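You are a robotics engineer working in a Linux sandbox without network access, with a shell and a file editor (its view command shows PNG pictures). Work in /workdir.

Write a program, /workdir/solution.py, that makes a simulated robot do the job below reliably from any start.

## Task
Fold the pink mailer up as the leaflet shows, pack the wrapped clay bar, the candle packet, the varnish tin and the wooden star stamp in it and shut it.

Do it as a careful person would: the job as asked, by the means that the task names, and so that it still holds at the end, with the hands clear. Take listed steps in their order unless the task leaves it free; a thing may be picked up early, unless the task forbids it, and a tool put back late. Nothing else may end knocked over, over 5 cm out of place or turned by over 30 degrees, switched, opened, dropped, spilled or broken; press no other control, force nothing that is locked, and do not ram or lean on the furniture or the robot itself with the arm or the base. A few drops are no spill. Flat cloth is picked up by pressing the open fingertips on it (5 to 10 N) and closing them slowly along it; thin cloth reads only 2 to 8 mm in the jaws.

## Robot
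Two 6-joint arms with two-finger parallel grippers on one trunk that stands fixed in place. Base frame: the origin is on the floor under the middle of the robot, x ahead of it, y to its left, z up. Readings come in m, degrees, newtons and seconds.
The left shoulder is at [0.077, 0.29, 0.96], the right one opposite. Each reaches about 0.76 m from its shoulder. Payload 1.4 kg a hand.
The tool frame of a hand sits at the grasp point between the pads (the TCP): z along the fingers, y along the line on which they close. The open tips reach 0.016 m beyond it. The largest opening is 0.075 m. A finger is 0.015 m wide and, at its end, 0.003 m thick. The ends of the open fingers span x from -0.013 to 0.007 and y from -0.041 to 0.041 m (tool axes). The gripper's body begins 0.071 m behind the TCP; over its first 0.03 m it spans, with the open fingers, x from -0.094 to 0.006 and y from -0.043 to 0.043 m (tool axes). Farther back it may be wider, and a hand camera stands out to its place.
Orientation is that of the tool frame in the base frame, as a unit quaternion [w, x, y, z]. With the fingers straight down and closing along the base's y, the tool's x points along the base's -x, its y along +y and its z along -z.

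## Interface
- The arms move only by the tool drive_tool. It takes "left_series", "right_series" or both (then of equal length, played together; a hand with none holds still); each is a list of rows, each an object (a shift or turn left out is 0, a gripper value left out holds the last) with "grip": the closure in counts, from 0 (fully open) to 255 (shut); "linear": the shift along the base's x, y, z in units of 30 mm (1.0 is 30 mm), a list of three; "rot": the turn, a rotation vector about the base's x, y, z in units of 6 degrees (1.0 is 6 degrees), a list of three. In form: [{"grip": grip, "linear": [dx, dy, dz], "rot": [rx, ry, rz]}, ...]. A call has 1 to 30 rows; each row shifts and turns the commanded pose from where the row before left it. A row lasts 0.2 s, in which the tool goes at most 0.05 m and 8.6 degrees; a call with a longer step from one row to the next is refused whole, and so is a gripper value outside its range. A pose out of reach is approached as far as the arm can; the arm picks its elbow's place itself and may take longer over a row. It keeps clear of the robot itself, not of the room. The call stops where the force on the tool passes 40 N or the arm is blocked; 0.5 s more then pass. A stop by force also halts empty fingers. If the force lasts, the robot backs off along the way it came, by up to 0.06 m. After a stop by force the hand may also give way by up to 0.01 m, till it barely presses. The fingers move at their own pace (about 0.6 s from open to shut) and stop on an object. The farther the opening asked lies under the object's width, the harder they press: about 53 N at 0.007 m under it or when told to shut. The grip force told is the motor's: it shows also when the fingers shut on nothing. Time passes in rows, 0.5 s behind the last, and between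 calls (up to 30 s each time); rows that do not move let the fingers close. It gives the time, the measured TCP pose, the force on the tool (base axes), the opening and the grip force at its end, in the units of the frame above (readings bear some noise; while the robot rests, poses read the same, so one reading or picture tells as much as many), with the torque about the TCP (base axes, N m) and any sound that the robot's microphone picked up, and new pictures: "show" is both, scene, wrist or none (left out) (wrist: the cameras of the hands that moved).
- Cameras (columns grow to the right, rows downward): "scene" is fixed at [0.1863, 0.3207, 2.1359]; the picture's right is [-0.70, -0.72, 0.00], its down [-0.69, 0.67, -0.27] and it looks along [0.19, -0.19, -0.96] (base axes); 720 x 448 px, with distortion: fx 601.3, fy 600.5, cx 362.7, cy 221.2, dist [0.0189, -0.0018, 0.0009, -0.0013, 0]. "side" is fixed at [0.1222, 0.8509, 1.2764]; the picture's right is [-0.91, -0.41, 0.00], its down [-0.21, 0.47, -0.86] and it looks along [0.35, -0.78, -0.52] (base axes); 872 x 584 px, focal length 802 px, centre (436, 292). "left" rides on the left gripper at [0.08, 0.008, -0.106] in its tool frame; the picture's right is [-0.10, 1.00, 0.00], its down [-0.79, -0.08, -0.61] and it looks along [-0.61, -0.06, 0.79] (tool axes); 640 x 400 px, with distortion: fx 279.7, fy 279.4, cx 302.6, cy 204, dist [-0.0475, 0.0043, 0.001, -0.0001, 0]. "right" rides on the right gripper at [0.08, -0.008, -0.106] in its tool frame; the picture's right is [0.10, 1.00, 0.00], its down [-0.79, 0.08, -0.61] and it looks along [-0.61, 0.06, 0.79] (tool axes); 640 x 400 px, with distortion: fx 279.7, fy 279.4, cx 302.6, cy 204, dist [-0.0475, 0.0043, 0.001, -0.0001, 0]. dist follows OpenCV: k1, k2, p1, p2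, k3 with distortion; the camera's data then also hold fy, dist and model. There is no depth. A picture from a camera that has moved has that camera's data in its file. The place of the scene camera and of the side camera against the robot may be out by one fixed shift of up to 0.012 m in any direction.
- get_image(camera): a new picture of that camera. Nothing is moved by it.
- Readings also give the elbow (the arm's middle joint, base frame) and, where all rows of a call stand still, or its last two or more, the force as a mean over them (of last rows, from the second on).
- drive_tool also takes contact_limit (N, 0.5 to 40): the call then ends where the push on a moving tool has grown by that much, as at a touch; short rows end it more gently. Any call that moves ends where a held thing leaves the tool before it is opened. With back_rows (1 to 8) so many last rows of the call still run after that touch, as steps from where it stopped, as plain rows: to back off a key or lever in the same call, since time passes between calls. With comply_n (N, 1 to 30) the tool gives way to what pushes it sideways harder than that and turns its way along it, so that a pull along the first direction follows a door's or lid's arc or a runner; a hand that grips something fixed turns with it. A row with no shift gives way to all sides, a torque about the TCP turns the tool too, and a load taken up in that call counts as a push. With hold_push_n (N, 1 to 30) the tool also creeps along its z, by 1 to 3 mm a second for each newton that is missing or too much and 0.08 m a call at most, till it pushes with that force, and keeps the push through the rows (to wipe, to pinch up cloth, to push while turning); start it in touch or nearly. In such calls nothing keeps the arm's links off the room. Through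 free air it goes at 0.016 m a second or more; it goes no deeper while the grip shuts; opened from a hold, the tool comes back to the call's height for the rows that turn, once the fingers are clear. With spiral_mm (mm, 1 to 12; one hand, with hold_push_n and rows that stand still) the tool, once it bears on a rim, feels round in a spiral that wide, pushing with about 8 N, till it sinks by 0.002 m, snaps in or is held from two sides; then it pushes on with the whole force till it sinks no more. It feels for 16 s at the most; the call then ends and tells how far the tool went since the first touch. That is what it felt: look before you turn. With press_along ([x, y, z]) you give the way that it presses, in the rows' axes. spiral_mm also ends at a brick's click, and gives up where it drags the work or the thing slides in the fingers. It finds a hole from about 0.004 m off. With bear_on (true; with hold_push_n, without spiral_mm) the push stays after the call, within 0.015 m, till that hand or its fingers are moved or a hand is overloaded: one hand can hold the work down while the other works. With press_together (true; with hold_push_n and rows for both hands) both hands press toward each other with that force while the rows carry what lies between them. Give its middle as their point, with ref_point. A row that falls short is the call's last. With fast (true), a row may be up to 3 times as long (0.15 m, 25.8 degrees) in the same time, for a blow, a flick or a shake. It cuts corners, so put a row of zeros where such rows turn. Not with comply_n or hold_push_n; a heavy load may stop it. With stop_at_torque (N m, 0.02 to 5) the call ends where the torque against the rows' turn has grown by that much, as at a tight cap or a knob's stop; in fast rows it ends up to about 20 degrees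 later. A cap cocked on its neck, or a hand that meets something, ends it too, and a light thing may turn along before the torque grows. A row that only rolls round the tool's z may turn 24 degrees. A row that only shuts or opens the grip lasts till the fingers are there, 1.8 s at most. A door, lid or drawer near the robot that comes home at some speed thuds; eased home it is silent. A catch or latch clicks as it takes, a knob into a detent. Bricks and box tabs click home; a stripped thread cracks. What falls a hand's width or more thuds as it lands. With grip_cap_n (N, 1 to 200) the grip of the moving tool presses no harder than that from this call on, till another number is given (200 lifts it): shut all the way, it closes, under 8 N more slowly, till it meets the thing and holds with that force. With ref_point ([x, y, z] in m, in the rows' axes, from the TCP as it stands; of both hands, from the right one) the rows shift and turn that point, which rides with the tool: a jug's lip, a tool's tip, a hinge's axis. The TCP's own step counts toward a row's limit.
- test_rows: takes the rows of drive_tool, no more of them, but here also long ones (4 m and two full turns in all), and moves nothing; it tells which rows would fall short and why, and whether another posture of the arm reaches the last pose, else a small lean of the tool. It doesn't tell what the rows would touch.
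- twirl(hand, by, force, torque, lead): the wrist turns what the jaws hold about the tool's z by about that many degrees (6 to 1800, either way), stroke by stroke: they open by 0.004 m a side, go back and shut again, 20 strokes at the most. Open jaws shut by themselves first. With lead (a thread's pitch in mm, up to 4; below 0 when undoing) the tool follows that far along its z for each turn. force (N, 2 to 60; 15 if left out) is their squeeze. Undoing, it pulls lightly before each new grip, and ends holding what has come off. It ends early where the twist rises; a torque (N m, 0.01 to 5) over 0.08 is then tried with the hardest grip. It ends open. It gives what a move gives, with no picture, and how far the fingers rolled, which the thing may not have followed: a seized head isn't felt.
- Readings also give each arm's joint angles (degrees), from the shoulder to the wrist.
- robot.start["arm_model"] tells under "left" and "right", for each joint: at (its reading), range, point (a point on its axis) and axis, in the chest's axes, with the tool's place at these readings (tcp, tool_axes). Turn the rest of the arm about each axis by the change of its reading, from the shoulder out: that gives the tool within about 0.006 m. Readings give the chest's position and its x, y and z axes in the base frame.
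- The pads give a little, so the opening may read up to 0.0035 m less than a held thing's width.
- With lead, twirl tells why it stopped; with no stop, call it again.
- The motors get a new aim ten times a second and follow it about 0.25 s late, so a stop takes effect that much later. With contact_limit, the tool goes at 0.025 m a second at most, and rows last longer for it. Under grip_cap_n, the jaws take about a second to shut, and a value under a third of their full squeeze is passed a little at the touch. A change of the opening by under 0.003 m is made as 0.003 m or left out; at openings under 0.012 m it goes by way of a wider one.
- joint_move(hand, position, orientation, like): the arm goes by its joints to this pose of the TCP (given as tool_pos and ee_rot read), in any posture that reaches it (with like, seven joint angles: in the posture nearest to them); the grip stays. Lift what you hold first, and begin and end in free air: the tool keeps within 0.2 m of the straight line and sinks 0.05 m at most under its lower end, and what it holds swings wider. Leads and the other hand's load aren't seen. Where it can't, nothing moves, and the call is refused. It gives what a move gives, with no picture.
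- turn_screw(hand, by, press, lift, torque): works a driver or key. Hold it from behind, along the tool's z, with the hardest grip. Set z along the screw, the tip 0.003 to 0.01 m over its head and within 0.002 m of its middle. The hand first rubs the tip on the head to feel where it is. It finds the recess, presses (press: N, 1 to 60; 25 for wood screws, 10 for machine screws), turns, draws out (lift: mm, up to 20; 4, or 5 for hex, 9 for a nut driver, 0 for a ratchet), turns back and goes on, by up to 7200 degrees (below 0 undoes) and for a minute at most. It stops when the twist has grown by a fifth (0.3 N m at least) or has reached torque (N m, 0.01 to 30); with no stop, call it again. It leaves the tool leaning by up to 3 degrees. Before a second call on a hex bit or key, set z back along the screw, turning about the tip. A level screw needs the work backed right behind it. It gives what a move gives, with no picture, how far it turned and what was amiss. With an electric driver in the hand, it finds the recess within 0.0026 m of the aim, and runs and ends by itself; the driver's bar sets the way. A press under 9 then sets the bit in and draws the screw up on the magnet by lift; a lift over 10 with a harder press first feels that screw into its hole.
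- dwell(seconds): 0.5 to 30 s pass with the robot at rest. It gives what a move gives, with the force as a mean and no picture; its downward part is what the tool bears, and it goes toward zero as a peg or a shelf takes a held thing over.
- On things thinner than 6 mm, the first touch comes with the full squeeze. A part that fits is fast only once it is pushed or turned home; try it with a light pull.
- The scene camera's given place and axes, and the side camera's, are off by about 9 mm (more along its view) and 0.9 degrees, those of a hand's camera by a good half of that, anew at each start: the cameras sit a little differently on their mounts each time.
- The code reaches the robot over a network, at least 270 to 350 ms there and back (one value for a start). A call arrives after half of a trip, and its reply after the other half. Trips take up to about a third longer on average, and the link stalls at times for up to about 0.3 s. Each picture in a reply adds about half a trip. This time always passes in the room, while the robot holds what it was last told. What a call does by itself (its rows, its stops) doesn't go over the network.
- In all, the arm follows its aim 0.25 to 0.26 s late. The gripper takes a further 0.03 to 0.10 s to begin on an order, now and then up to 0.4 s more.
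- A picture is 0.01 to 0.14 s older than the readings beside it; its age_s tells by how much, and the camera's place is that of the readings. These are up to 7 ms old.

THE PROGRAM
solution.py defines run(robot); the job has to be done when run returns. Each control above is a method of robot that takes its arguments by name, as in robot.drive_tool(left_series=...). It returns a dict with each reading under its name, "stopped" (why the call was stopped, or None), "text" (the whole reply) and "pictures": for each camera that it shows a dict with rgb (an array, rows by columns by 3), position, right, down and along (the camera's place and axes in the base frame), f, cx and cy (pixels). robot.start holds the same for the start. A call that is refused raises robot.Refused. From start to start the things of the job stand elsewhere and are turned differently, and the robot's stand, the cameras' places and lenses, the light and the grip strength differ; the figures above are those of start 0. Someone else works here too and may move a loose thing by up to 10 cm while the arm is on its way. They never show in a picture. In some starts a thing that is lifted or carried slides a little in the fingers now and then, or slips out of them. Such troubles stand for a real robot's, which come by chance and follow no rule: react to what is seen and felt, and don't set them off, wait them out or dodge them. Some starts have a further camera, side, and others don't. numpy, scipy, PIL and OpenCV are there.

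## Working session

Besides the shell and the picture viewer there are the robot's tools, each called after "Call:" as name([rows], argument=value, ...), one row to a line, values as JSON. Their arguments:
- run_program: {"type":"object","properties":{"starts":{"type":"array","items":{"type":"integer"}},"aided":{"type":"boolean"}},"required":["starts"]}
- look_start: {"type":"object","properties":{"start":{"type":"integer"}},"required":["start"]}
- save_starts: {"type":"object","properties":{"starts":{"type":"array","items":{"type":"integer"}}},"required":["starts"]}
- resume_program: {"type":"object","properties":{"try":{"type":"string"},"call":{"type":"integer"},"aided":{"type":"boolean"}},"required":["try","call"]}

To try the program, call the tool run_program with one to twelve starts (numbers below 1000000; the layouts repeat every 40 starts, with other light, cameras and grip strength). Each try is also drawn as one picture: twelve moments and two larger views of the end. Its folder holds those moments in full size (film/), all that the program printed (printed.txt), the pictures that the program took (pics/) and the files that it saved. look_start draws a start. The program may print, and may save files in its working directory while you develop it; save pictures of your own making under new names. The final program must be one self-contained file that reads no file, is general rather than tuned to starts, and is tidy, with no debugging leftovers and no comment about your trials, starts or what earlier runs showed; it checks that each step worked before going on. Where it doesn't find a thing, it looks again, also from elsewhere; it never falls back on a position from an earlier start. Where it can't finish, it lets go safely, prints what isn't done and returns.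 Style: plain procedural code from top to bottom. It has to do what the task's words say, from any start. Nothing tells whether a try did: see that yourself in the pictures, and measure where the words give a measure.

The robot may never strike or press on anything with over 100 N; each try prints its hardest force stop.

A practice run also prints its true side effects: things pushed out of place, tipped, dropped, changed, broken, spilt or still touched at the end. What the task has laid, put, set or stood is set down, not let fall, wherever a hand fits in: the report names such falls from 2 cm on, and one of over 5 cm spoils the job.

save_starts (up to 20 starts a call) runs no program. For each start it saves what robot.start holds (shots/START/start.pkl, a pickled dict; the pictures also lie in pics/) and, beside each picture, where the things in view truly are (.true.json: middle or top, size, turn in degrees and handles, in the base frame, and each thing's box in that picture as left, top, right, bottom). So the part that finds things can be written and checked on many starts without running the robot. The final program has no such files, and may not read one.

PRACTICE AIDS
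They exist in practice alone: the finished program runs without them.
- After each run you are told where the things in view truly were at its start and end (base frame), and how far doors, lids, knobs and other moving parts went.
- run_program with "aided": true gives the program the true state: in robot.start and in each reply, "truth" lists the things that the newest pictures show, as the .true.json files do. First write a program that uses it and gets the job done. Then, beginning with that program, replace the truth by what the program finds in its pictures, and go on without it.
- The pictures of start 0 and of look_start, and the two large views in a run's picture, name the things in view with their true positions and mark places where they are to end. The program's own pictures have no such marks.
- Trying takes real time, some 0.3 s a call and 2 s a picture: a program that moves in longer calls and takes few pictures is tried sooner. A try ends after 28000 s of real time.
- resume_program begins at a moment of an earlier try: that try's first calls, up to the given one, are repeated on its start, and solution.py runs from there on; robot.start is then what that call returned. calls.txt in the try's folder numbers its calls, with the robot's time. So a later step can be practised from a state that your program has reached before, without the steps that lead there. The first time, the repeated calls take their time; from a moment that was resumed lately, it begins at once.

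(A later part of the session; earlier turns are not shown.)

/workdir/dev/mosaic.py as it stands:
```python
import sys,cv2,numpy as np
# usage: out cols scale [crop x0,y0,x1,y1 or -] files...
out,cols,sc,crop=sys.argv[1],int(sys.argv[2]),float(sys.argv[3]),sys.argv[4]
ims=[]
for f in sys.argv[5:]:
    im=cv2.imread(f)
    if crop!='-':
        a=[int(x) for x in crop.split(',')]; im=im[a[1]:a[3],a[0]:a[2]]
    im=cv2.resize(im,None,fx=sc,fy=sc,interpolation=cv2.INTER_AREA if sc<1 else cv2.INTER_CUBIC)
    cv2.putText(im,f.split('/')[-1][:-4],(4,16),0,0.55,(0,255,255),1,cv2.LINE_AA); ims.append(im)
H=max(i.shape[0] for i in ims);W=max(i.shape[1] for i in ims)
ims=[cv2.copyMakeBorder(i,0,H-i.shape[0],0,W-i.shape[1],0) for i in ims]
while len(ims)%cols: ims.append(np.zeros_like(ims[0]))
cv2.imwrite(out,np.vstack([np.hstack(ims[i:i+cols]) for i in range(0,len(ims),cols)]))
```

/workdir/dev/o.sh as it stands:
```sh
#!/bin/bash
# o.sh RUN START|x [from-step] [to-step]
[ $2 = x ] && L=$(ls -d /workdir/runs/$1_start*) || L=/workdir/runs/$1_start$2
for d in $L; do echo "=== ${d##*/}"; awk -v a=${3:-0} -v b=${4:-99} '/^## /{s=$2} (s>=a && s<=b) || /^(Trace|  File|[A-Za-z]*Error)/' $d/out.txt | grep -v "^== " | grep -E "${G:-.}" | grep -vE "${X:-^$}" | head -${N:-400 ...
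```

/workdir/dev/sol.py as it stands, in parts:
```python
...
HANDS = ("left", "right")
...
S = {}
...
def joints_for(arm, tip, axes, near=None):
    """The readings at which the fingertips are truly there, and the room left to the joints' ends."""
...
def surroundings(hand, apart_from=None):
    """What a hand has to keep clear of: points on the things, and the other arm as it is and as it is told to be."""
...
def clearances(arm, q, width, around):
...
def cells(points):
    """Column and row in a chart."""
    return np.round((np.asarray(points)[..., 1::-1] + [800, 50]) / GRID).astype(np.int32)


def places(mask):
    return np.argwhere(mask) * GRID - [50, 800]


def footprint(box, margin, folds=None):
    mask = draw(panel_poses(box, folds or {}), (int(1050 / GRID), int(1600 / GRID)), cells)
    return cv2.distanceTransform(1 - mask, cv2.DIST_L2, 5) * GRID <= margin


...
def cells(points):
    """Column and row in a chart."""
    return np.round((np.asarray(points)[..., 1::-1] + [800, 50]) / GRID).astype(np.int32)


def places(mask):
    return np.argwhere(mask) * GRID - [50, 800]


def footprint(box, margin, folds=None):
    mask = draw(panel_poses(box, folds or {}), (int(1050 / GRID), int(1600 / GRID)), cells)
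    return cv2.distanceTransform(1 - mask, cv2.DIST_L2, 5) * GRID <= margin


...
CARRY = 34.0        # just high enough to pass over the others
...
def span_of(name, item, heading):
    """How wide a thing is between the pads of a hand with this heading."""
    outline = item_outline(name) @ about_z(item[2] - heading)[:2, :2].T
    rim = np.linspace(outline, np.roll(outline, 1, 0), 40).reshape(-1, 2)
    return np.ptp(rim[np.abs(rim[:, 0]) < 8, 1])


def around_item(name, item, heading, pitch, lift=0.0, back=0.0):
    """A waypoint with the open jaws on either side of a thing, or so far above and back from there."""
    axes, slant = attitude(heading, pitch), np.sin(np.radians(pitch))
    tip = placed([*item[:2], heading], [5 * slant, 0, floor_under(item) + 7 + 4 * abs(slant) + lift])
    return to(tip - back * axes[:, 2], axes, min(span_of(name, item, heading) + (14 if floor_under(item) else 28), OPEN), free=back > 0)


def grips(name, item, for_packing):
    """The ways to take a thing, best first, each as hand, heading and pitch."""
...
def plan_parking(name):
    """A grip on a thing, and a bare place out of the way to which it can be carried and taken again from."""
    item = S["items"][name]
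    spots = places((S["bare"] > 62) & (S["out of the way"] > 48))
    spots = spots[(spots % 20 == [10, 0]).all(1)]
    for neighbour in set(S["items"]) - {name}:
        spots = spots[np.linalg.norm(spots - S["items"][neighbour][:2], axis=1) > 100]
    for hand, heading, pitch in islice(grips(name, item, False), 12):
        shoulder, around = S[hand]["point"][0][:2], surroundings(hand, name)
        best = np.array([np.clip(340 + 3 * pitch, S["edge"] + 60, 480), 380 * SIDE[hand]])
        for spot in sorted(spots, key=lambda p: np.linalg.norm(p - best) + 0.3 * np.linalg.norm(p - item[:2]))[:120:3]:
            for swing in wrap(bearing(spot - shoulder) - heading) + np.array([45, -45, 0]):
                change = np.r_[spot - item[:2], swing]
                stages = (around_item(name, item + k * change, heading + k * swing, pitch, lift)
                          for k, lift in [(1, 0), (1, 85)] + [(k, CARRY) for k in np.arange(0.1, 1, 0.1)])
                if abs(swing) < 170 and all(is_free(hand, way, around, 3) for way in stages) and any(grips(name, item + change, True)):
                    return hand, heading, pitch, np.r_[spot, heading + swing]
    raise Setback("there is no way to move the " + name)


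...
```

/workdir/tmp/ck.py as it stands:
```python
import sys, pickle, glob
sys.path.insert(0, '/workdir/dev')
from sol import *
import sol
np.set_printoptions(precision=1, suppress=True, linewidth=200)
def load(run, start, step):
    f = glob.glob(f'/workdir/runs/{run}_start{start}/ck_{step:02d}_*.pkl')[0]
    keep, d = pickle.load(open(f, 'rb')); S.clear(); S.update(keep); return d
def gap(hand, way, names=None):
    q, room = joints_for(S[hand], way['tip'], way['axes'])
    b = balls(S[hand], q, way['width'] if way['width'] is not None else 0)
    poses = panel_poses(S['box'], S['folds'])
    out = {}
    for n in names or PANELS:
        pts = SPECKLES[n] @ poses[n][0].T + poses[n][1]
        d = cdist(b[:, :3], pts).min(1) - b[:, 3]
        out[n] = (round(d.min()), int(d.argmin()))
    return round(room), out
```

View /workdir/tmp/a.png

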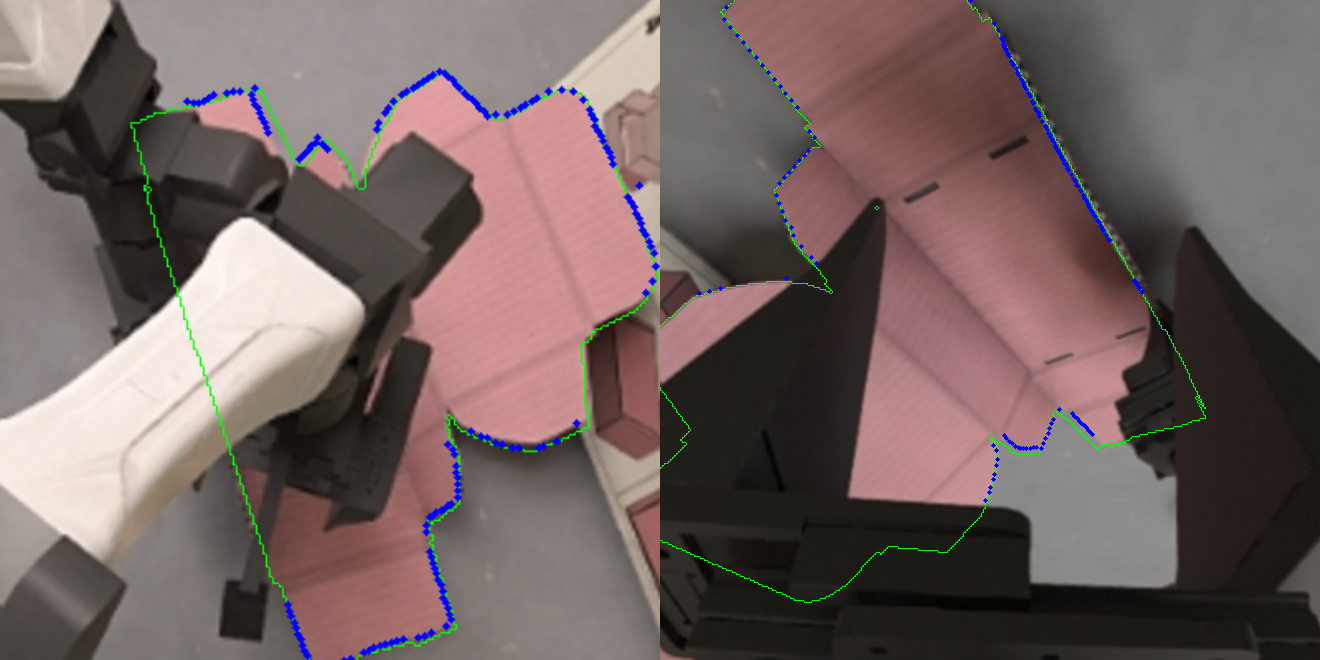

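```bash
cd /workdir; N=24 W=200 dev/o.sh 093 108 9 9; N=16 W=200 dev/o.sh 093 111 9 9; grep -h "hardest" runs/093_*/printed.txt | head -12; tail -5 runs/093_start108/printed.txt; grep -B1 -A3 "40 N" runs/093_start100/out.txt runs/093_start113/out.txt | cut -c1-220 | grep -v Setback
```

```text
=== 093_start108
## 9 lock_side right
[312] inspect v15 err[-1.1 -2.9 -0.1] || [428.7 3.9 -89.8] F=88 B=69 LFE=93 RFE=92 RBE=80 RO=39
[318] light g13.0 |l [-91 14 25] e[-1 -3 -4] F[0 1 -2] w2.6 | 
[322] firm 5 g53.0 |l [-93 6 8] e[-3 -1 4] F[1 1 -16] w2.3 | dM[2 -1 0] F=88 LFE=91 LBE=91 LO=42 RFE=92 RBE=80 RO=39
[329] inspect v16 err[-0.2 -2.8 0.5] || [428.7 2.9 -90.8] F=88 B=86 LFE=91 LBE=91 LO=42
[329] back 84.1 | 
[337] over |r [69 0 37] e[-2 0 -1] F[1 -1 0] w46.5 | dM[2 -1 1] LFE=91 LBE=91 LO=42 RFE=92 RBE=90 RO=90 RT=98 RI=25
[340] roll |r [81 3 22] e[-2 3 4] F[-1 1 -9] w24.8 | dM[3 -1 1] LFE=91 LBE=91 LO=42 RFE=92 RBE=90 RO=90 RT=98 RI=61
 ! 341 drive_tool stopped in row 4 (left hand): the force on the tool passed its limit at 40 N 
Setback: a move was cut short: stopped in row 4 (left hand): the force on the tool passed its limit at 40 N 
 at lock_side:1997>squeeze_home:1925
[342] setback |l [-90 8 11] e[0 0 0] F[1 2 -18] w2.3 |r [89 3 23] e[0 0 0] F[0 0 -4] w8.6 | dM[2 -1 1] LFE=91 LBE=91 LO=42 RFE=90 RBE=90 RO=90 RT=71 RI=110
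[356] inspect v17 err[1.4 -0.8 1.1] LBE+10 || [427.8 7.9 -89.8] F=87 B=83 LID=-28 LFE=91 LBE=81 LO=32
[359] unmoved -1227 [-5.2 2.9 0 ]
[361] pinch front wall |r [50 -56 25] e[0 1 0] F[2 -1 4] w2.0 | 
[366] inspect v18 err[-0.3 0.1 0.2] RBE-8 RT+13 RI-12 || [430.8 7.9 -88.8] F=88 B=83 LFE=91 RFE=90 RBE=90 RO=90 RT=77 RI=102
[372] light g13.5 |l [-90 16 17] e[0 2 0] F[0 -2 3] w2.6 | 
[378] firm 12 g53.4 |l [-92 12 8] e[-1 5 4] F[1 0 -15] w2.0 | dM[0 0 0] F=89 LFE=90 LBE=90 LO=33 RFE=90 RO=90 RT=78 RI=101
[386] inspect v19 err[-1 -0.8 0.5] RT+11 || [430.8 7.9 -88.8] F=89 B=91 LFE=90 LBE=90 LO=33 RT=78
[388] unmoved 628 [-5.8 2.9 0 ]
[392] roll |r [86 -8 9] e[3 -8 -9] F[0 1 -5] w24.1 | dM[1 -1 1] LFE=90 LBE=90 LO=33 RFE=90 RBE=90 RO=90 RT=78 RI=101
[394] shut |r [91 -8 9] e[0 -8 -9] F[1 0 0] w8.3 | dM[1 -1 1] LFE=90 LBE=90 LO=33 RFE=90 RBE=90 RO=90 RT=77 RI=104
[396] light g11.5 |r [91 -7 11] e[0 -7 -7] F[1 0 3] w9.2 | 
[398] slide g11.4 |r [91 -7 7] e[0 -7 -7] F[1 -1 8] w9.2 | dM[1 -1 1] LFE=90 LBE=90 LO=33 RFE=90 RBE=90 RO=90 RT=78 RI=102
=== 093_start111
## 9 lock_side left
[337] inspect v17 err[-0.5 0.2 -0.3] || [428.1 -1.3 -89.8] F=87 B=68 LFE=89 LBE=80 LO=39 RFE=93
[343] light g12.7 |r [89 16 27] e[-1 -1 0] F[-1 4 -6] w2.6 | 
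[348] firm 8 g51.9 |r [91 5 6] e[0 -2 2] F[-1 3 -19] w2.3 | dM[0 -2 0] F=88 LFE=89 LBE=82 LO=38 RFE=92 RBE=92 RO=42
[355] inspect v18 err[-1.2 2.4 0.1] || [429.1 -1.3 -89.8] F=88 B=87 RFE=92 RBE=92 RO=42
[355] back 85.5 | 
[363] over |l [-70 0 36] e[2 0 -2] F[-1 -1 -1] w46.7 | dM[-2 -1 0] LFE=90 LBE=90 LO=90 LT=99 LI=26 RFE=92 RBE=92 RO=42
[366] roll |l [-81 2 17] e[2 2 -1] F[0 1 -7] w24.1 | dM[-2 -1 0] LFE=89 LBE=89 LO=89 LT=91 LI=72 RFE=92 RBE=92 RO=42
[368] shut |l [-89 4 18] e[1 4 0] F[0 0 -5] w8.4 | dM[-2 -2 0] LFE=90 LBE=90 LO=90 LT=70 LI=110 RFE=91 RBE=91 RO=42
[370] light g11.0 |l [-89 4 18] e[1 4 0] F[0 0 -1] w9.0 | 
 ! 371 drive_tool heard: click, click stopped in row 10 (left hand): the force on the tool passed its limit at 40 N 
Setback: a move was cut short: stopped in row 10 (left hand): the force on the tool passed its limit at 40 N 
 at lock_side:1997>squeeze_home:1932
[372] setback |l [-89 2 4] e[0 0 0] F[-2 -3 11] w9.3 |r [91 10 11] e[0 0 0] F[-1 3 -19] w2.3 | dM[-1 -2 0] LFE=90 LBE=90 LO=90 LT=83 LI=98 RFE=92 RBE=91 RO=42
[386] inspect v19 err[-0.6 1.1 -0.1] LT+7 LI-6 LBE-8 || [426.1 -8.4 -88.8] F=87 B=87 LID=-29 LFE=90 LBE=90 LO=90 LT=83 LI=96
[389] unmoved -510 [-1.6 -6.7 0 ]
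runs/093_start100/out.txt-[163] inspect v12 err[-3.8  1.7 -0.1]  || [ 361.9  -52.1 -120.8] 
runs/093_start100/out.txt:   ! 166 drive_tool stopped in row 24 (left hand): the force on the tool passed its limit at 40 N (the readings are from after the stop); the commanded pose is now the measured one
runs/093_start100/out.txt-   at lay_blank:2239>slide_blank:1585
runs/093_start100/out.txt-[167] setback |l [-218    0    1] e[0 0 0] F[ -2 -44 106] w0.0 |r [101 189   7] e[0 0 0] F[  0 -12   9] w0.0 | dM[50  5 26] t0 
runs/093_start100/out.txt-[181] inspect v13 err[-1.5  2.1  0.3]  || [ 373.4  -14.2 -145.8] 
--
runs/093_start113/out.txt-[109] inspect v5 err[0.1 2.4 0.1]  || [ 292.4  -73.6 -112.5] 
runs/093_start113/out.txt:   ! 112 drive_tool stopped in row 24 (left hand): the force on the tool passed its limit at 40 N (the readings are from after the stop); the commanded pose is now the measured one
runs/093_start113/out.txt-   at lay_blank:2239>slide_blank:1585
runs/093_start113/out.txt-[113] setback |l [-247   69    2] e[0 0 0] F[ -7 -20  82] w0.0 |r [108 161   5] e[0 0 0] F[ 0 -9 51] w0.0 | dM[28 -5 12] t0 
runs/093_start113/out.txt-[127] inspect v6 err[ 0.1  2.  -0.6]  || [ 297.2  -66.4 -121.5] 
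```

```bash
cd /workdir; cat src/a_shape.py; sed -n 1,40p src/b_things.py
```

```text
# ---------------------------------------------------------------- the mailer's shape

def both_halves(half):
    return np.vstack([half, np.array(half)[::-1] * [-1, 1]])


# Each panel as it lies flat: the panel that it hangs on, how far out their crease is and which way, its outline.
PANELS = {
    "floor": (None, 0.0, (0, 0), both_halves([(93.3, -56.5), (93.3, 56.5)])),
    "front": ("floor", 56.5, (0, -1), both_halves([(7, -107.5), (10.5, -115.2), (91, -115.2), (91, -56.5)])),
    "back": ("floor", 56.5, (0, 1), both_halves([(91, 56.5), (91, 115.5)])),
    "lid": ("back", 115.5, (0, 1), both_halves([(82, 115.5), (82, 225)])),
    "tuck": ("lid", 225.0, (0, 1), both_halves([(78.5, 225), (78.5, 254), (76.5, 262.5), (72, 269.8), (65, 275.2), (56, 277.4)]))}
EAR = np.array([(90, 58.7), (139.5, 58.7), (143.3, 63), (143.3, 97.5), (117.8, 111.4), (90, 113.3)])
SIDE_PANELS = {
    "front ear": ("front", 90.0, (EAR * [1, -1])[::-1]),
    "back ear": ("back", 90.0, EAR),
    "wall": ("floor", 93.3, [(93.3, -57.9), (152.3, -57.9), (152.3, 57.9), (93.3, 57.9)]),
    "top": ("{} wall", 152.3, [(152.3, -54.3), (159.1, -54.3), (159.1, 54.3), (152.3, 54.3)]),
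    "inner": ("{} top", 159.1, [(159.1, -54), (217, -50.8), (217, -41), (219.7, -38.5), (219.7, -20.5), (217, -18),
                                (217, 18), (219.7, 20.5), (219.7, 38.5), (217, 41), (217, 50.8), (159.1, 54)]),
    "wing": ("lid", 82.0, [(82, 117), (86, 117), (98.7, 122.6), (109.5, 131.2), (117.5, 140.2), (124.3, 149.3),
                           (133, 164), (133, 200.7), (82, 218)])}
PANELS.update({f"{side} {name}": (parent.format(side), crease, (-SIDE[side], 0),
                                  (np.array(outline) * [-SIDE[side], 1])[::-SIDE[side]])
               for side in HANDS for name, (parent, crease, outline) in SIDE_PANELS.items()})


def placed(box, points):
    """From the mailer's frame to the robot's; box is its x, y and turn."""
    return np.asarray(points, float) @ about_z(box[2]).T + [box[0], box[1], TABLE]


def panel_poses(box, folds):
    """For each panel, the turn and shift that take its flat outline to where it is."""
    poses = {None: (about_z(box[2]), placed(box, [0, 0, CARD / 2]))}
    for name, (parent, crease, outward, _) in PANELS.items():
        out = np.array([*outward, 0.0])
        fold = turn(folds.get(name, 0.0) * np.array([out[1], -out[0], 0.0]))
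        axes, shift = poses[parent]
        poses[name] = (axes @ fold, shift + axes @ (out - fold @ out) * crease)
    return poses


def flat(points):
    return np.c_[points, np.zeros(len(points))]


def speckle(outline, gap=14.0):
    """Points all over a panel."""
    xs, ys = (np.arange(low + gap / 2, high, gap) for low, high in zip(outline.min(0), outline.max(0)))
    inside = [(x, y) for x in xs for y in ys if cv2.pointPolygonTest(outline.astype(np.float32), (x, y), False) > 0]
    rim = [np.linspace(a, b, int(np.linalg.norm(b - a) / gap) + 2)[1:] for a, b in zip(outline, np.roll(outline, -1, 0))]
    return flat(np.vstack(rim + inside))


SPECKLES = {name: speckle(panel[3]) for name, panel in PANELS.items()}


def mailer_points(box, folds):
    poses = panel_poses(box, folds)
    return np.vstack([SPECKLES[name] @ poses[name][0].T + poses[name][1] for name in PANELS])


# ---------------------------------------------------------------- the things that go in it

# Length, width, the heights between which it is coloured, that colour, and whether it has a white label.
ITEMS = {"clay bar": (62, 40, 1, 18, (0.72, -0.7), True),
         "candle packet": (60, 30, 1, 18, (-0.68, -0.73), True),
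         "varnish tin": (39, 39, 12, 19, (-0.72, 0.7), False),
         "star stamp": (34, 34, 1, 18, (0.55, -0.83), False)}


def item_outline(name):
    half = np.array(ITEMS[name][:2]) / 2
    if name == "varnish tin":
        return half * [about_z(angle)[:2, 0] for angle in range(0, 360, 20)]
    return half * [(1, 1), (1, -1), (-1, -1), (-1, 1)]


SPECKLES.update({name: speckle(item_outline(name)) + 16 * UP for name in ITEMS})


# ---------------------------------------------------------------- getting about without touching anything

def beads(start, end, first, last, count):
    """A row of balls, each as place and radius."""
    start, end = np.r_[start, first], np.r_[end, last]
    return start + np.arange(count)[:, None] / (count - 1) * (end - start)


# In the tool's axes, from the fingertips: the gripper with its camera, and one finger at the middle.
GRIPPER = np.vstack([beads((-44, 0, -182), (-44, 0, -120), 32, 32, 3), beads((-5, 0, -150), (80, 0, -126), 9, 18, 4)]
                    + [beads((x, -30, -102), (x, 30, -102), 17, 17, 3) for x in (-80, -44, -8)])
FINGER = np.vstack([beads((0, 2, -5), (-4, 10, -72), 5, 12, 6), beads((-22, 4, -30), (-84, 9, -76), 6, 11, 5)])
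MARGINS = np.array([22.0, 25.0, 15.0, 12.0])      # to the things, the other arm, the table and the robot's body


def balls(arm, q, width):
    """The arm as balls: upper arm, forearm, wrist, gripper and fingers."""
    cal = arm["cal"]
    place, axes, p, lines = chain(arm, q + cal[:6] + sag(arm, q))
    bend = p[2] + 72 * turn(-42 * lines[2]) @ unit(p[3] - p[2])
    out = np.sign(lines[4] @ (p[4] - p[5])) * lines[4]
    hand = np.vstack([GRIPPER, FINGER + [0, width / 2, 0, 0], FINGER * [1, -1, 1, 1] - [0, width / 2, 0, 0]])
    hand[:, :3] = place + (hand[:, :3] + TIP) @ axes.T
    whole = np.vstack([beads(p[1], p[2], 42, 42, 6), beads(bend, p[3], 40, 34, 7), beads(p[3], p[4] - 40 * out, 34, 34, 3),
                       beads(p[4] + 10 * out, p[4] + 28 * out, 36, 36, 2), hand])
    whole[:, :3] = (whole[:, :3] - BASE_PIVOT) @ turn(cal[6:9]).T + BASE_PIVOT + cal[9:12]
    return whole


def surroundings(hand, apart_from=None):
    """What a hand has to keep clear of: points on the things, and the other arm as it is and as it is told to be."""
    points = [S["fixtures"]] + [placed(item, SPECKLES[name]) for name, item in S["items"].items() if name != apart_from]
    if S["box"] is not None:
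        points.append(mailer_points(S["box"], S["folds"]))
    arm = S[other(hand)]
    return cKDTree(np.vstack(points)), np.vstack([balls(arm, q, arm["width"]) for q in (arm["q"], arm["aim"])])


def clearances(arm, q, width, around):
    things, rival = around
    own = balls(arm, q, width)[4:]
    centre, radius = own[:, :3], own[:, 3]
    body = np.minimum(np.maximum(centre[:, 0] - 170, centre[:, 2] - 925), np.maximum(centre[:, 0] - 80, np.abs(centre[:, 1]) - 120))
    return np.array([(things.query(centre, distance_upper_bound=120)[0] - radius).min(),
                     (cdist(centre, rival[:, :3]) - radius[:, None] - rival[:, 3]).min(),
                     (centre[:, 2] - radius).min() - TABLE, (body - radius)[2:].min()])


def joint_steps(arm, stations, step, swing):
    """Joint angles from station to station, no further apart than that for the fingertips."""
    rows = []
    for a, b in zip(stations, stations[1:]):
        poses = [chain(arm, a + (b - a) * k)[:2] for k in (0, 0.5, 1)]
        count = 2 * max(max(np.linalg.norm(u[0] - v[0]) / step, np.linalg.norm(turn_of(u[1] @ v[1].T)) / swing)
                        for u, v in zip(poses, poses[1:]))
        rows += list(np.linspace(a, b, int(max(count, np.abs(b - a).max() / swing / 1.5)) + 2)[1:])
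    return rows


def find_route(hand, goal, width):
    """Stations between the arm's joint angles and the goal's that keep it clear, and by how much they fail to."""
    arm, around = S[hand], surroundings(hand)
    ends = [(q, chain(arm, q)[0], np.minimum(clearances(arm, q, width, around), MARGINS)) for q in (arm["q"], goal)]
    low, high = (arm["limits"] + [[4, -4], [4, -4], [16, -16], [4, -4], [4, -4], [4, -4]]).T

    def fault(vias):
        total = 0.0
        for q in joint_steps(arm, [arm["q"], *vias, goal], 30, 12)[:-1]:
            need = np.min([MARGINS] + [gaps - 4 + 0.2 * np.linalg.norm(chain(arm, q)[0] - place) for _, place, gaps in ends], 0)
            total += np.maximum(need - clearances(arm, q, width, around), 0).sum()
        return total

    def drawn_back(q, back, up):
        place, axes = chain(arm, q)[:2]
        return np.clip(solve(arm, place - back * axes[:, 2] + up * UP, axes, q)[0], low, high)
    best, chance = (fault([]), []), np.random.default_rng(0)
    shifts = [(60, 40), (0, 90), (110, 0), (60, 120)]
    for attempt in range(200):
        if best[0] < 3:
            break
        if attempt < len(shifts):
            vias = [drawn_back(q, *shifts[attempt]) for q in (arm["q"], goal)]
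            vias.insert(1, np.mean(vias, 0))
        else:
            vias = np.array(best[1] or np.linspace(arm["q"], goal, 5)[1:-1])
            nudge = chance.normal(size=6) * chance.choice([5, 12, 25])
            vias = list(np.clip(vias + np.outer(chance.random(3) < 0.6, nudge), low, high))
        best = min(best, (fault(vias), vias), key=lambda route: route[0])
    return best[1], best[0]


def travel(hand, way, show=None):
    """Take a hand to a waypoint through free air."""
    arm = S[hand]
    goal, room = joints_for(arm, way["tip"], way["axes"])
    width = arm["width"] if way["width"] is None else way["width"]
    vias, fault = find_route(hand, goal, max(width, arm["width"])) if room >= 0 else ([], np.inf)
    insist(fault <= 40, "there is no clear way for the " + hand + " arm")
    rows = joint_steps(arm, [arm["q"], *vias, goal], 45, 8) + [goal] * (2 if show else 1)
    send({hand: [aim_for(arm, q, np.zeros(6), width) for q in rows]}, show)


def is_free(hand, way, around, margin=8.0):
    """Whether the arm reaches a waypoint with room to spare, and without touching anything there."""
    q, room = joints_for(S[hand], way["tip"], way["axes"])
    return room > 5 and (clearances(S[hand], q, way["width"], around) > [margin, 15, -4, 6]).all()


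def back_off():
    """Set down what is carried, let go of the card, and take both hands out of it."""
    near = [hand for hand in HANDS if clearances(S[hand], S[hand]["q"], S[hand]["width"], surroundings(hand))[[0, 2]].min() < 40
            or S[hand]["width"] < 5 and opening(hand) > 0.9]
    for hand in HANDS:
        with suppress(Setback):
            if hand not in near:
                stand_aside(hand)
    for hand in near:
        with suppress(Setback):
            if S["load"] and opening(hand) > 20 and S[hand]["width"] == 0:
                drive(hand, to(np.r_[tip_meant(hand)[0][:2], TABLE + S["load"][1][2] + CARD]), step=6, rest=2)
            drive(hand, to(), rest=1)
        with suppress(Setback):
            S[hand]["width"] = np.clip(opening(hand) + 12, 36, OPEN)
            send({hand: [S[hand]["sent"] + (S[hand]["width"],)] * 4}, grip_cap_n=200)
    S.update(holder=None, load=None)
    for (back, up), hand in product(((45, 0), (25, 25), (0, 30), (45, 0)), near[:]):
        with suppress(Setback):
            if hand in near:
                tip, axes = tip_meant(hand)
                clear = -back * axes[:, 2] + up * UP
                drive(hand, [to(tip + 1.6 * clear), to(tip + 2 * clear + 30 * UP)], step=12)
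                near.remove(hand)


# ---------------------------------------------------------------- the table and what is on it

GRID = 5.0


def chart(views, test):
    """The share of the pictures in which each place on the table passes a test."""
    votes = sum(from_above(view, np.dstack([test(view), np.ones_like(view["hidden"])]) * (view["hidden"] == 0)[..., None], GRID, 0)[0]
                for view in views)
    return votes[..., 0] / np.maximum(votes[..., 1], 0.5), votes[..., 1] > 0.5


def cells(points):
    """Column and row in a chart."""
    return np.round((np.asarray(points)[..., 1::-1] + [800, 50]) / GRID).astype(np.int32)


def places(mask):
    return np.argwhere(mask) * GRID - [50, 800]


def footprint(box, margin, folds=None):
    mask = draw(panel_poses(box, folds or {}), (int(1050 / GRID), int(1600 / GRID)), cells)
    return cv2.distanceTransform(1 - mask, cv2.DIST_L2, 5) * GRID <= margin


def find_table(views, box):
    """Note the table's near edge, and how much bare table there is about each place."""
    share, seen = chart(views, is_table)
    blank = footprint(box, 12)
    middle = slice(*cells([[0, box[1] - 450], [0, box[1] + 450]])[:, 0].clip(0))
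    counted = (seen & ~blank)[:, middle]
    rows = (share[:, middle] * counted).sum(1) / np.maximum(counted.sum(1), 20)
    near = max(range(*cells([[130, 0], [placed(box, [0, 55, 0])[0] - 40, 0]])[:, 1]), key=lambda i: rows[i:i + 10].mean() ** 3 - rows[i - 4:i].mean() ** 3)
    S["edge"] = near * GRID - 50
    bare = cv2.medianBlur(((share > 0.45) | blank).astype(np.uint8), 5)
    for item in S["items"].values():
        cv2.circle(bare, cells(item).tolist(), int(60 / GRID), 1, -1)
```

```bash
cd /workdir; export OMP_NUM_THREADS=1 OPENBLAS_NUM_THREADS=1; cat > tmp/p1.py <<'E'
import sys; sys.path.insert(0,'/workdir/tmp')
from ck import *
load('093', 114, 1)
name='clay bar'; item=S['items'][name]
print(S['items'], S['box'])
g=list(grips(name,item,False)); print(len(g), g[:20])
print(list(grips(name,item,True)))
spots = places((S["bare"] > 62) & (S["out of the way"] > 48)); print(len(spots))
im=np.dstack([(S['bare']>62)*120, (S['out of the way']>48)*120, footprint(S['box'],0)*255]).astype(np.uint8)
for it in S['items'].values(): cv2.circle(im, cells(it).tolist(), 6, (255,255,255), 1)
cv2.imwrite('tmp/a.png', cv2.resize(im[::-1,::-1], None, fx=3, fy=3, interpolation=0))
for hand in HANDS:
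  around=surroundings(hand,name)
  for q in range(0,360,90):
    for sk in (0,-20,20):
      for pitch in (20,5,-12,-28):
        h=item[2]+q+sk
        if span_of(name,item,h)>64: continue
        o=[]
        for off in ((0,0),(CARRY,0),(35,45)):
            w=around_item(name,item,h,pitch,*off); qq,room=joints_for(S[hand],w['tip'],w['axes'])
            o.append(np.r_[room, clearances(S[hand],qq,w['width'],around)])
        o=np.min(o,0)
        if o[0]>-5: print(hand, round(h), pitch, o.round())
E
python3 tmp/p1.py
```

```text
{'clay bar': array([217.7,  63.2,  17.4]), 'candle packet': array([413. , 251.7, -83.4]), 'varnish tin': array([ 393.1, -430.3,  -15.8]), 'star stamp': array([ 251.9, -417.4,   16.9])} [ 389.4 -139.4  112.1]
4 [('left', np.float64(17.38945581621295), -28), ('left', np.float64(-2.6105441837870487), -28), ('left', np.float64(37.38945581621295), -28), ('right', np.float64(-2.6105441837870487), -28)]
[]
6297
left 17 20 [ 39.  32. 259.   8. -82.]
left 17 5 [ 43.  32. 295.   7. -56.]
left 17 -12 [ 37.  26. 317.   8. -21.]
left 17 -28 [ 27.  18. 337.   8.  17.]
left -3 20 [ 35.  45. 270.   8. -87.]
left -3 5 [ 45.  43. 306.   7. -60.]
left -3 -12 [ 32.  33. 321.   8. -23.]
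left -3 -28 [ 17.  19. 336.   8.  16.]
left 37 20 [ 19.  20. 245.   8. -63.]
left 37 5 [ 32.  19. 269.   7. -42.]
left 37 -12 [ 43.  20. 303.   8. -12.]
left 37 -28 [ 39.  18. 334.   8.  19.]
left 197 20 [  2.  32. 294.   8. -28.]
left 197 5 [ 14.  32. 266.   7. -50.]
left 197 -12 [ 25.  32. 217.   8. -72.]
left 197 -28 [ 35.  32. 192.   8. -89.]
left 177 -12 [  4.  45. 246.   8. -69.]
left 177 -28 [ 12.  45. 240.   8. -92.]
left 217 20 [ 22.  20. 290.   8. -35.]
left 217 5 [ 34.  19. 260.   7. -53.]
left 217 -12 [ 41.  20. 196.   8. -69.]
left 217 -28 [ 35.  20. 153.   8. -85.]
left 287 20 [ 31.  27. 289.   8. -20.]
left 287 5 [ 47.  27. 269.   7. -11.]
left 287 -12 [ 26.  26. 233.   8.  -4.]
left 287 -28 [  6.  18. 208.   8.   1.]
right 17 20 [ 52.  32. 163.   8. -82.]
right 17 5 [ 37.  32. 193.   7. -56.]
right 17 -12 [ 17.  26. 208.   8. -21.]
right -3 20 [ 43.  45. 151.   8. -87.]
right -3 5 [ 36.  43. 193.   7. -60.]
right -3 -12 [ 25.  33. 208.   8. -23.]
right -3 -28 [ 10.  19. 224.   8.  16.]
right 37 20 [ 59.  20. 177.   8. -63.]
right 37 5 [ 38.  20. 184.   7. -42.]
right 37 -12 [ 10.  20. 193.   8. -12.]
right 107 20 [ 56.  27. 187.   8. -24.]
right 107 5 [ 37.  27. 150.   7. -31.]
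right 107 -12 [ 13.  27.  96.   8. -39.]
right 197 -12 [ -2.  32. 146.   8. -72.]
right 197 -28 [  2.  32. 149.   8. -89.]
right 177 20 [  3.  45. 179.   8. -20.]
right 177 5 [ 12.  45. 155.   7. -43.]
right 177 -12 [ 20.  45. 114.   8. -69.]
right 177 -28 [ 26.  45. 101.   8. -92.]
```

View /workdir/tmp/a.png

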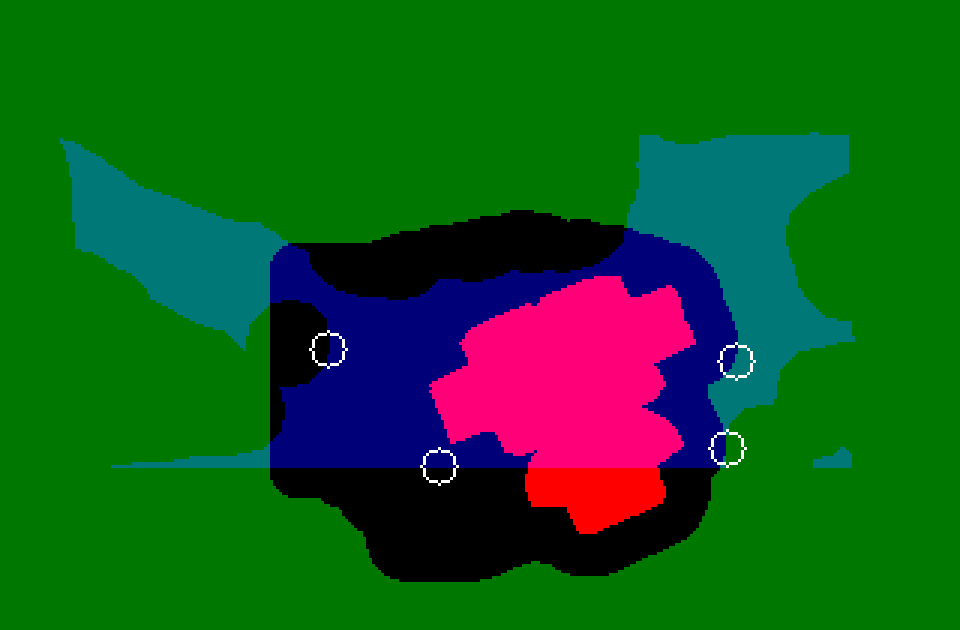

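```bash
cd /workdir; ls runs/093_start114/pics | head -50 | tr '\n' ' '; python3 dev/mosaic.py tmp/a.png 2 0.9 - $(ls runs/093_start114/pics/*scene.png | head -4)
```

```text
000_left.json 000_left.png 000_right.json 000_right.png 000_scene.json 000_scene.png 000_side.json 000_side.png 006_scene.json 006_scene.png 007_scene.json 007_scene.png 010_left.json 010_left.png 011_left.json 011_left.png 012_left.json 012_left.png 013_left.json 013_left.png 016_left.json 016_left.png 017_left.json 017_left.png 020_left.json 020_left.png 021_left.json 021_left.png 022_left.json 022_left.png 025_left.json 025_left.png 026_left.json 026_left.png 028_left.json 028_left.png 030_left.json 030_left.png 031_left.json 031_left.png 033_left.json 033_left.png 035_left.json 035_left.png 037_left.json 037_left.png 038_left.json 038_left.png 040_scene.json 040_scene.png 
```

View /workdir/tmp/a.png

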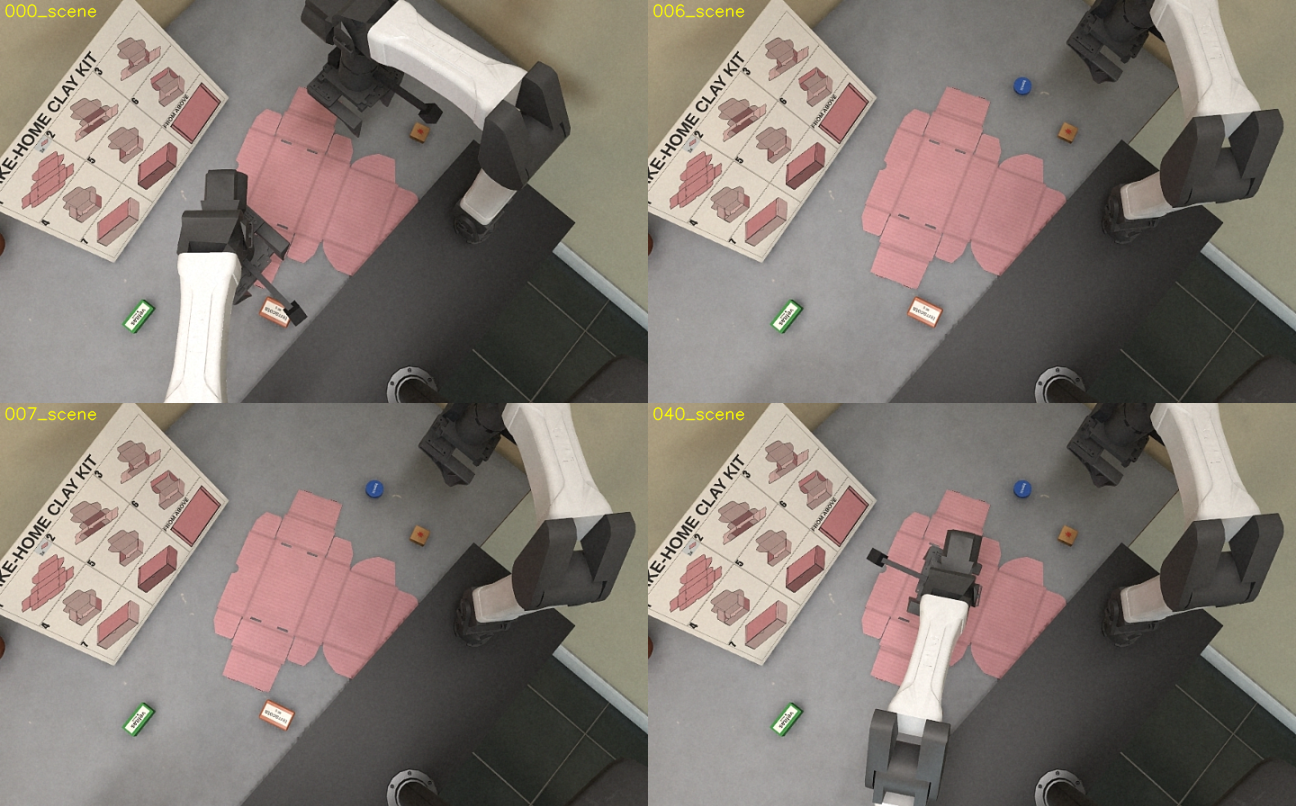

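```bash
cd /workdir; ls runs/093_start105/pics | grep -E "^(44|45|46)" | grep png | tr '\n' ' '; python3 dev/mosaic.py tmp/a.png 2 0.9 - $(ls runs/093_start105/pics/*.png | grep -E "/(44[5-9]|45|46)" | head -4)
```

```text
444_scene.png 446_left.png 447_left.png 449_left.png 450_left.png 452_left.png 453_left.png 455_left.png 456_left.png 458_scene.png 461_left.png 462_left.png 463_scene.png 465_left.png 466_left.png 467_left.png 
```

View /workdir/tmp/a.png

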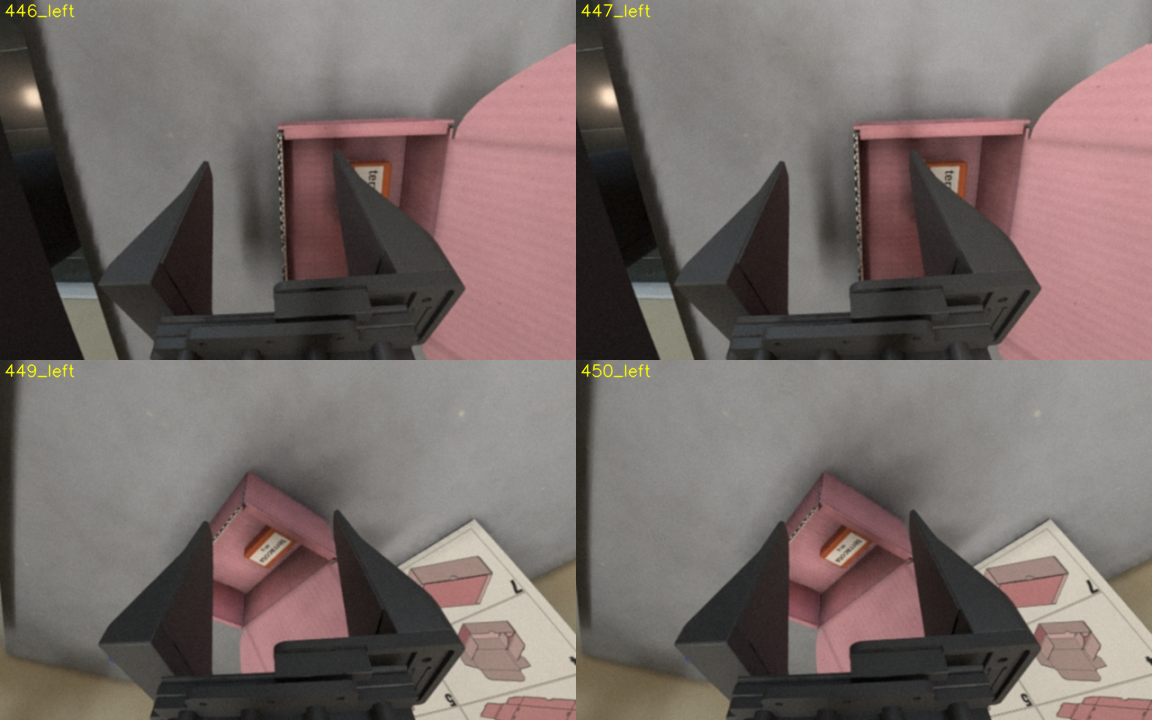

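```bash
cd /workdir; ls runs/093_start105/pics | grep -E "^(47|48|49|50)" | grep png | tr '\n' ' '; python3 dev/mosaic.py tmp/a.png 2 0.9 - $(ls runs/093_start105/pics/*.png | grep -E "/(47[5-9]|48|49|50)" | sed -n '1p;3p;5p;8p')
```

```text
473_scene.png 480_scene.png 482_left.png 483_left.png 485_left.png 486_left.png 487_left.png 488_left.png 490_left.png 491_left.png 493_left.png 494_left.png 496_left.png 497_left.png 499_left.png 500_left.png 502_left.png 503_left.png 505_right.png 506_right.png 508_right.png 509_right.png 
```

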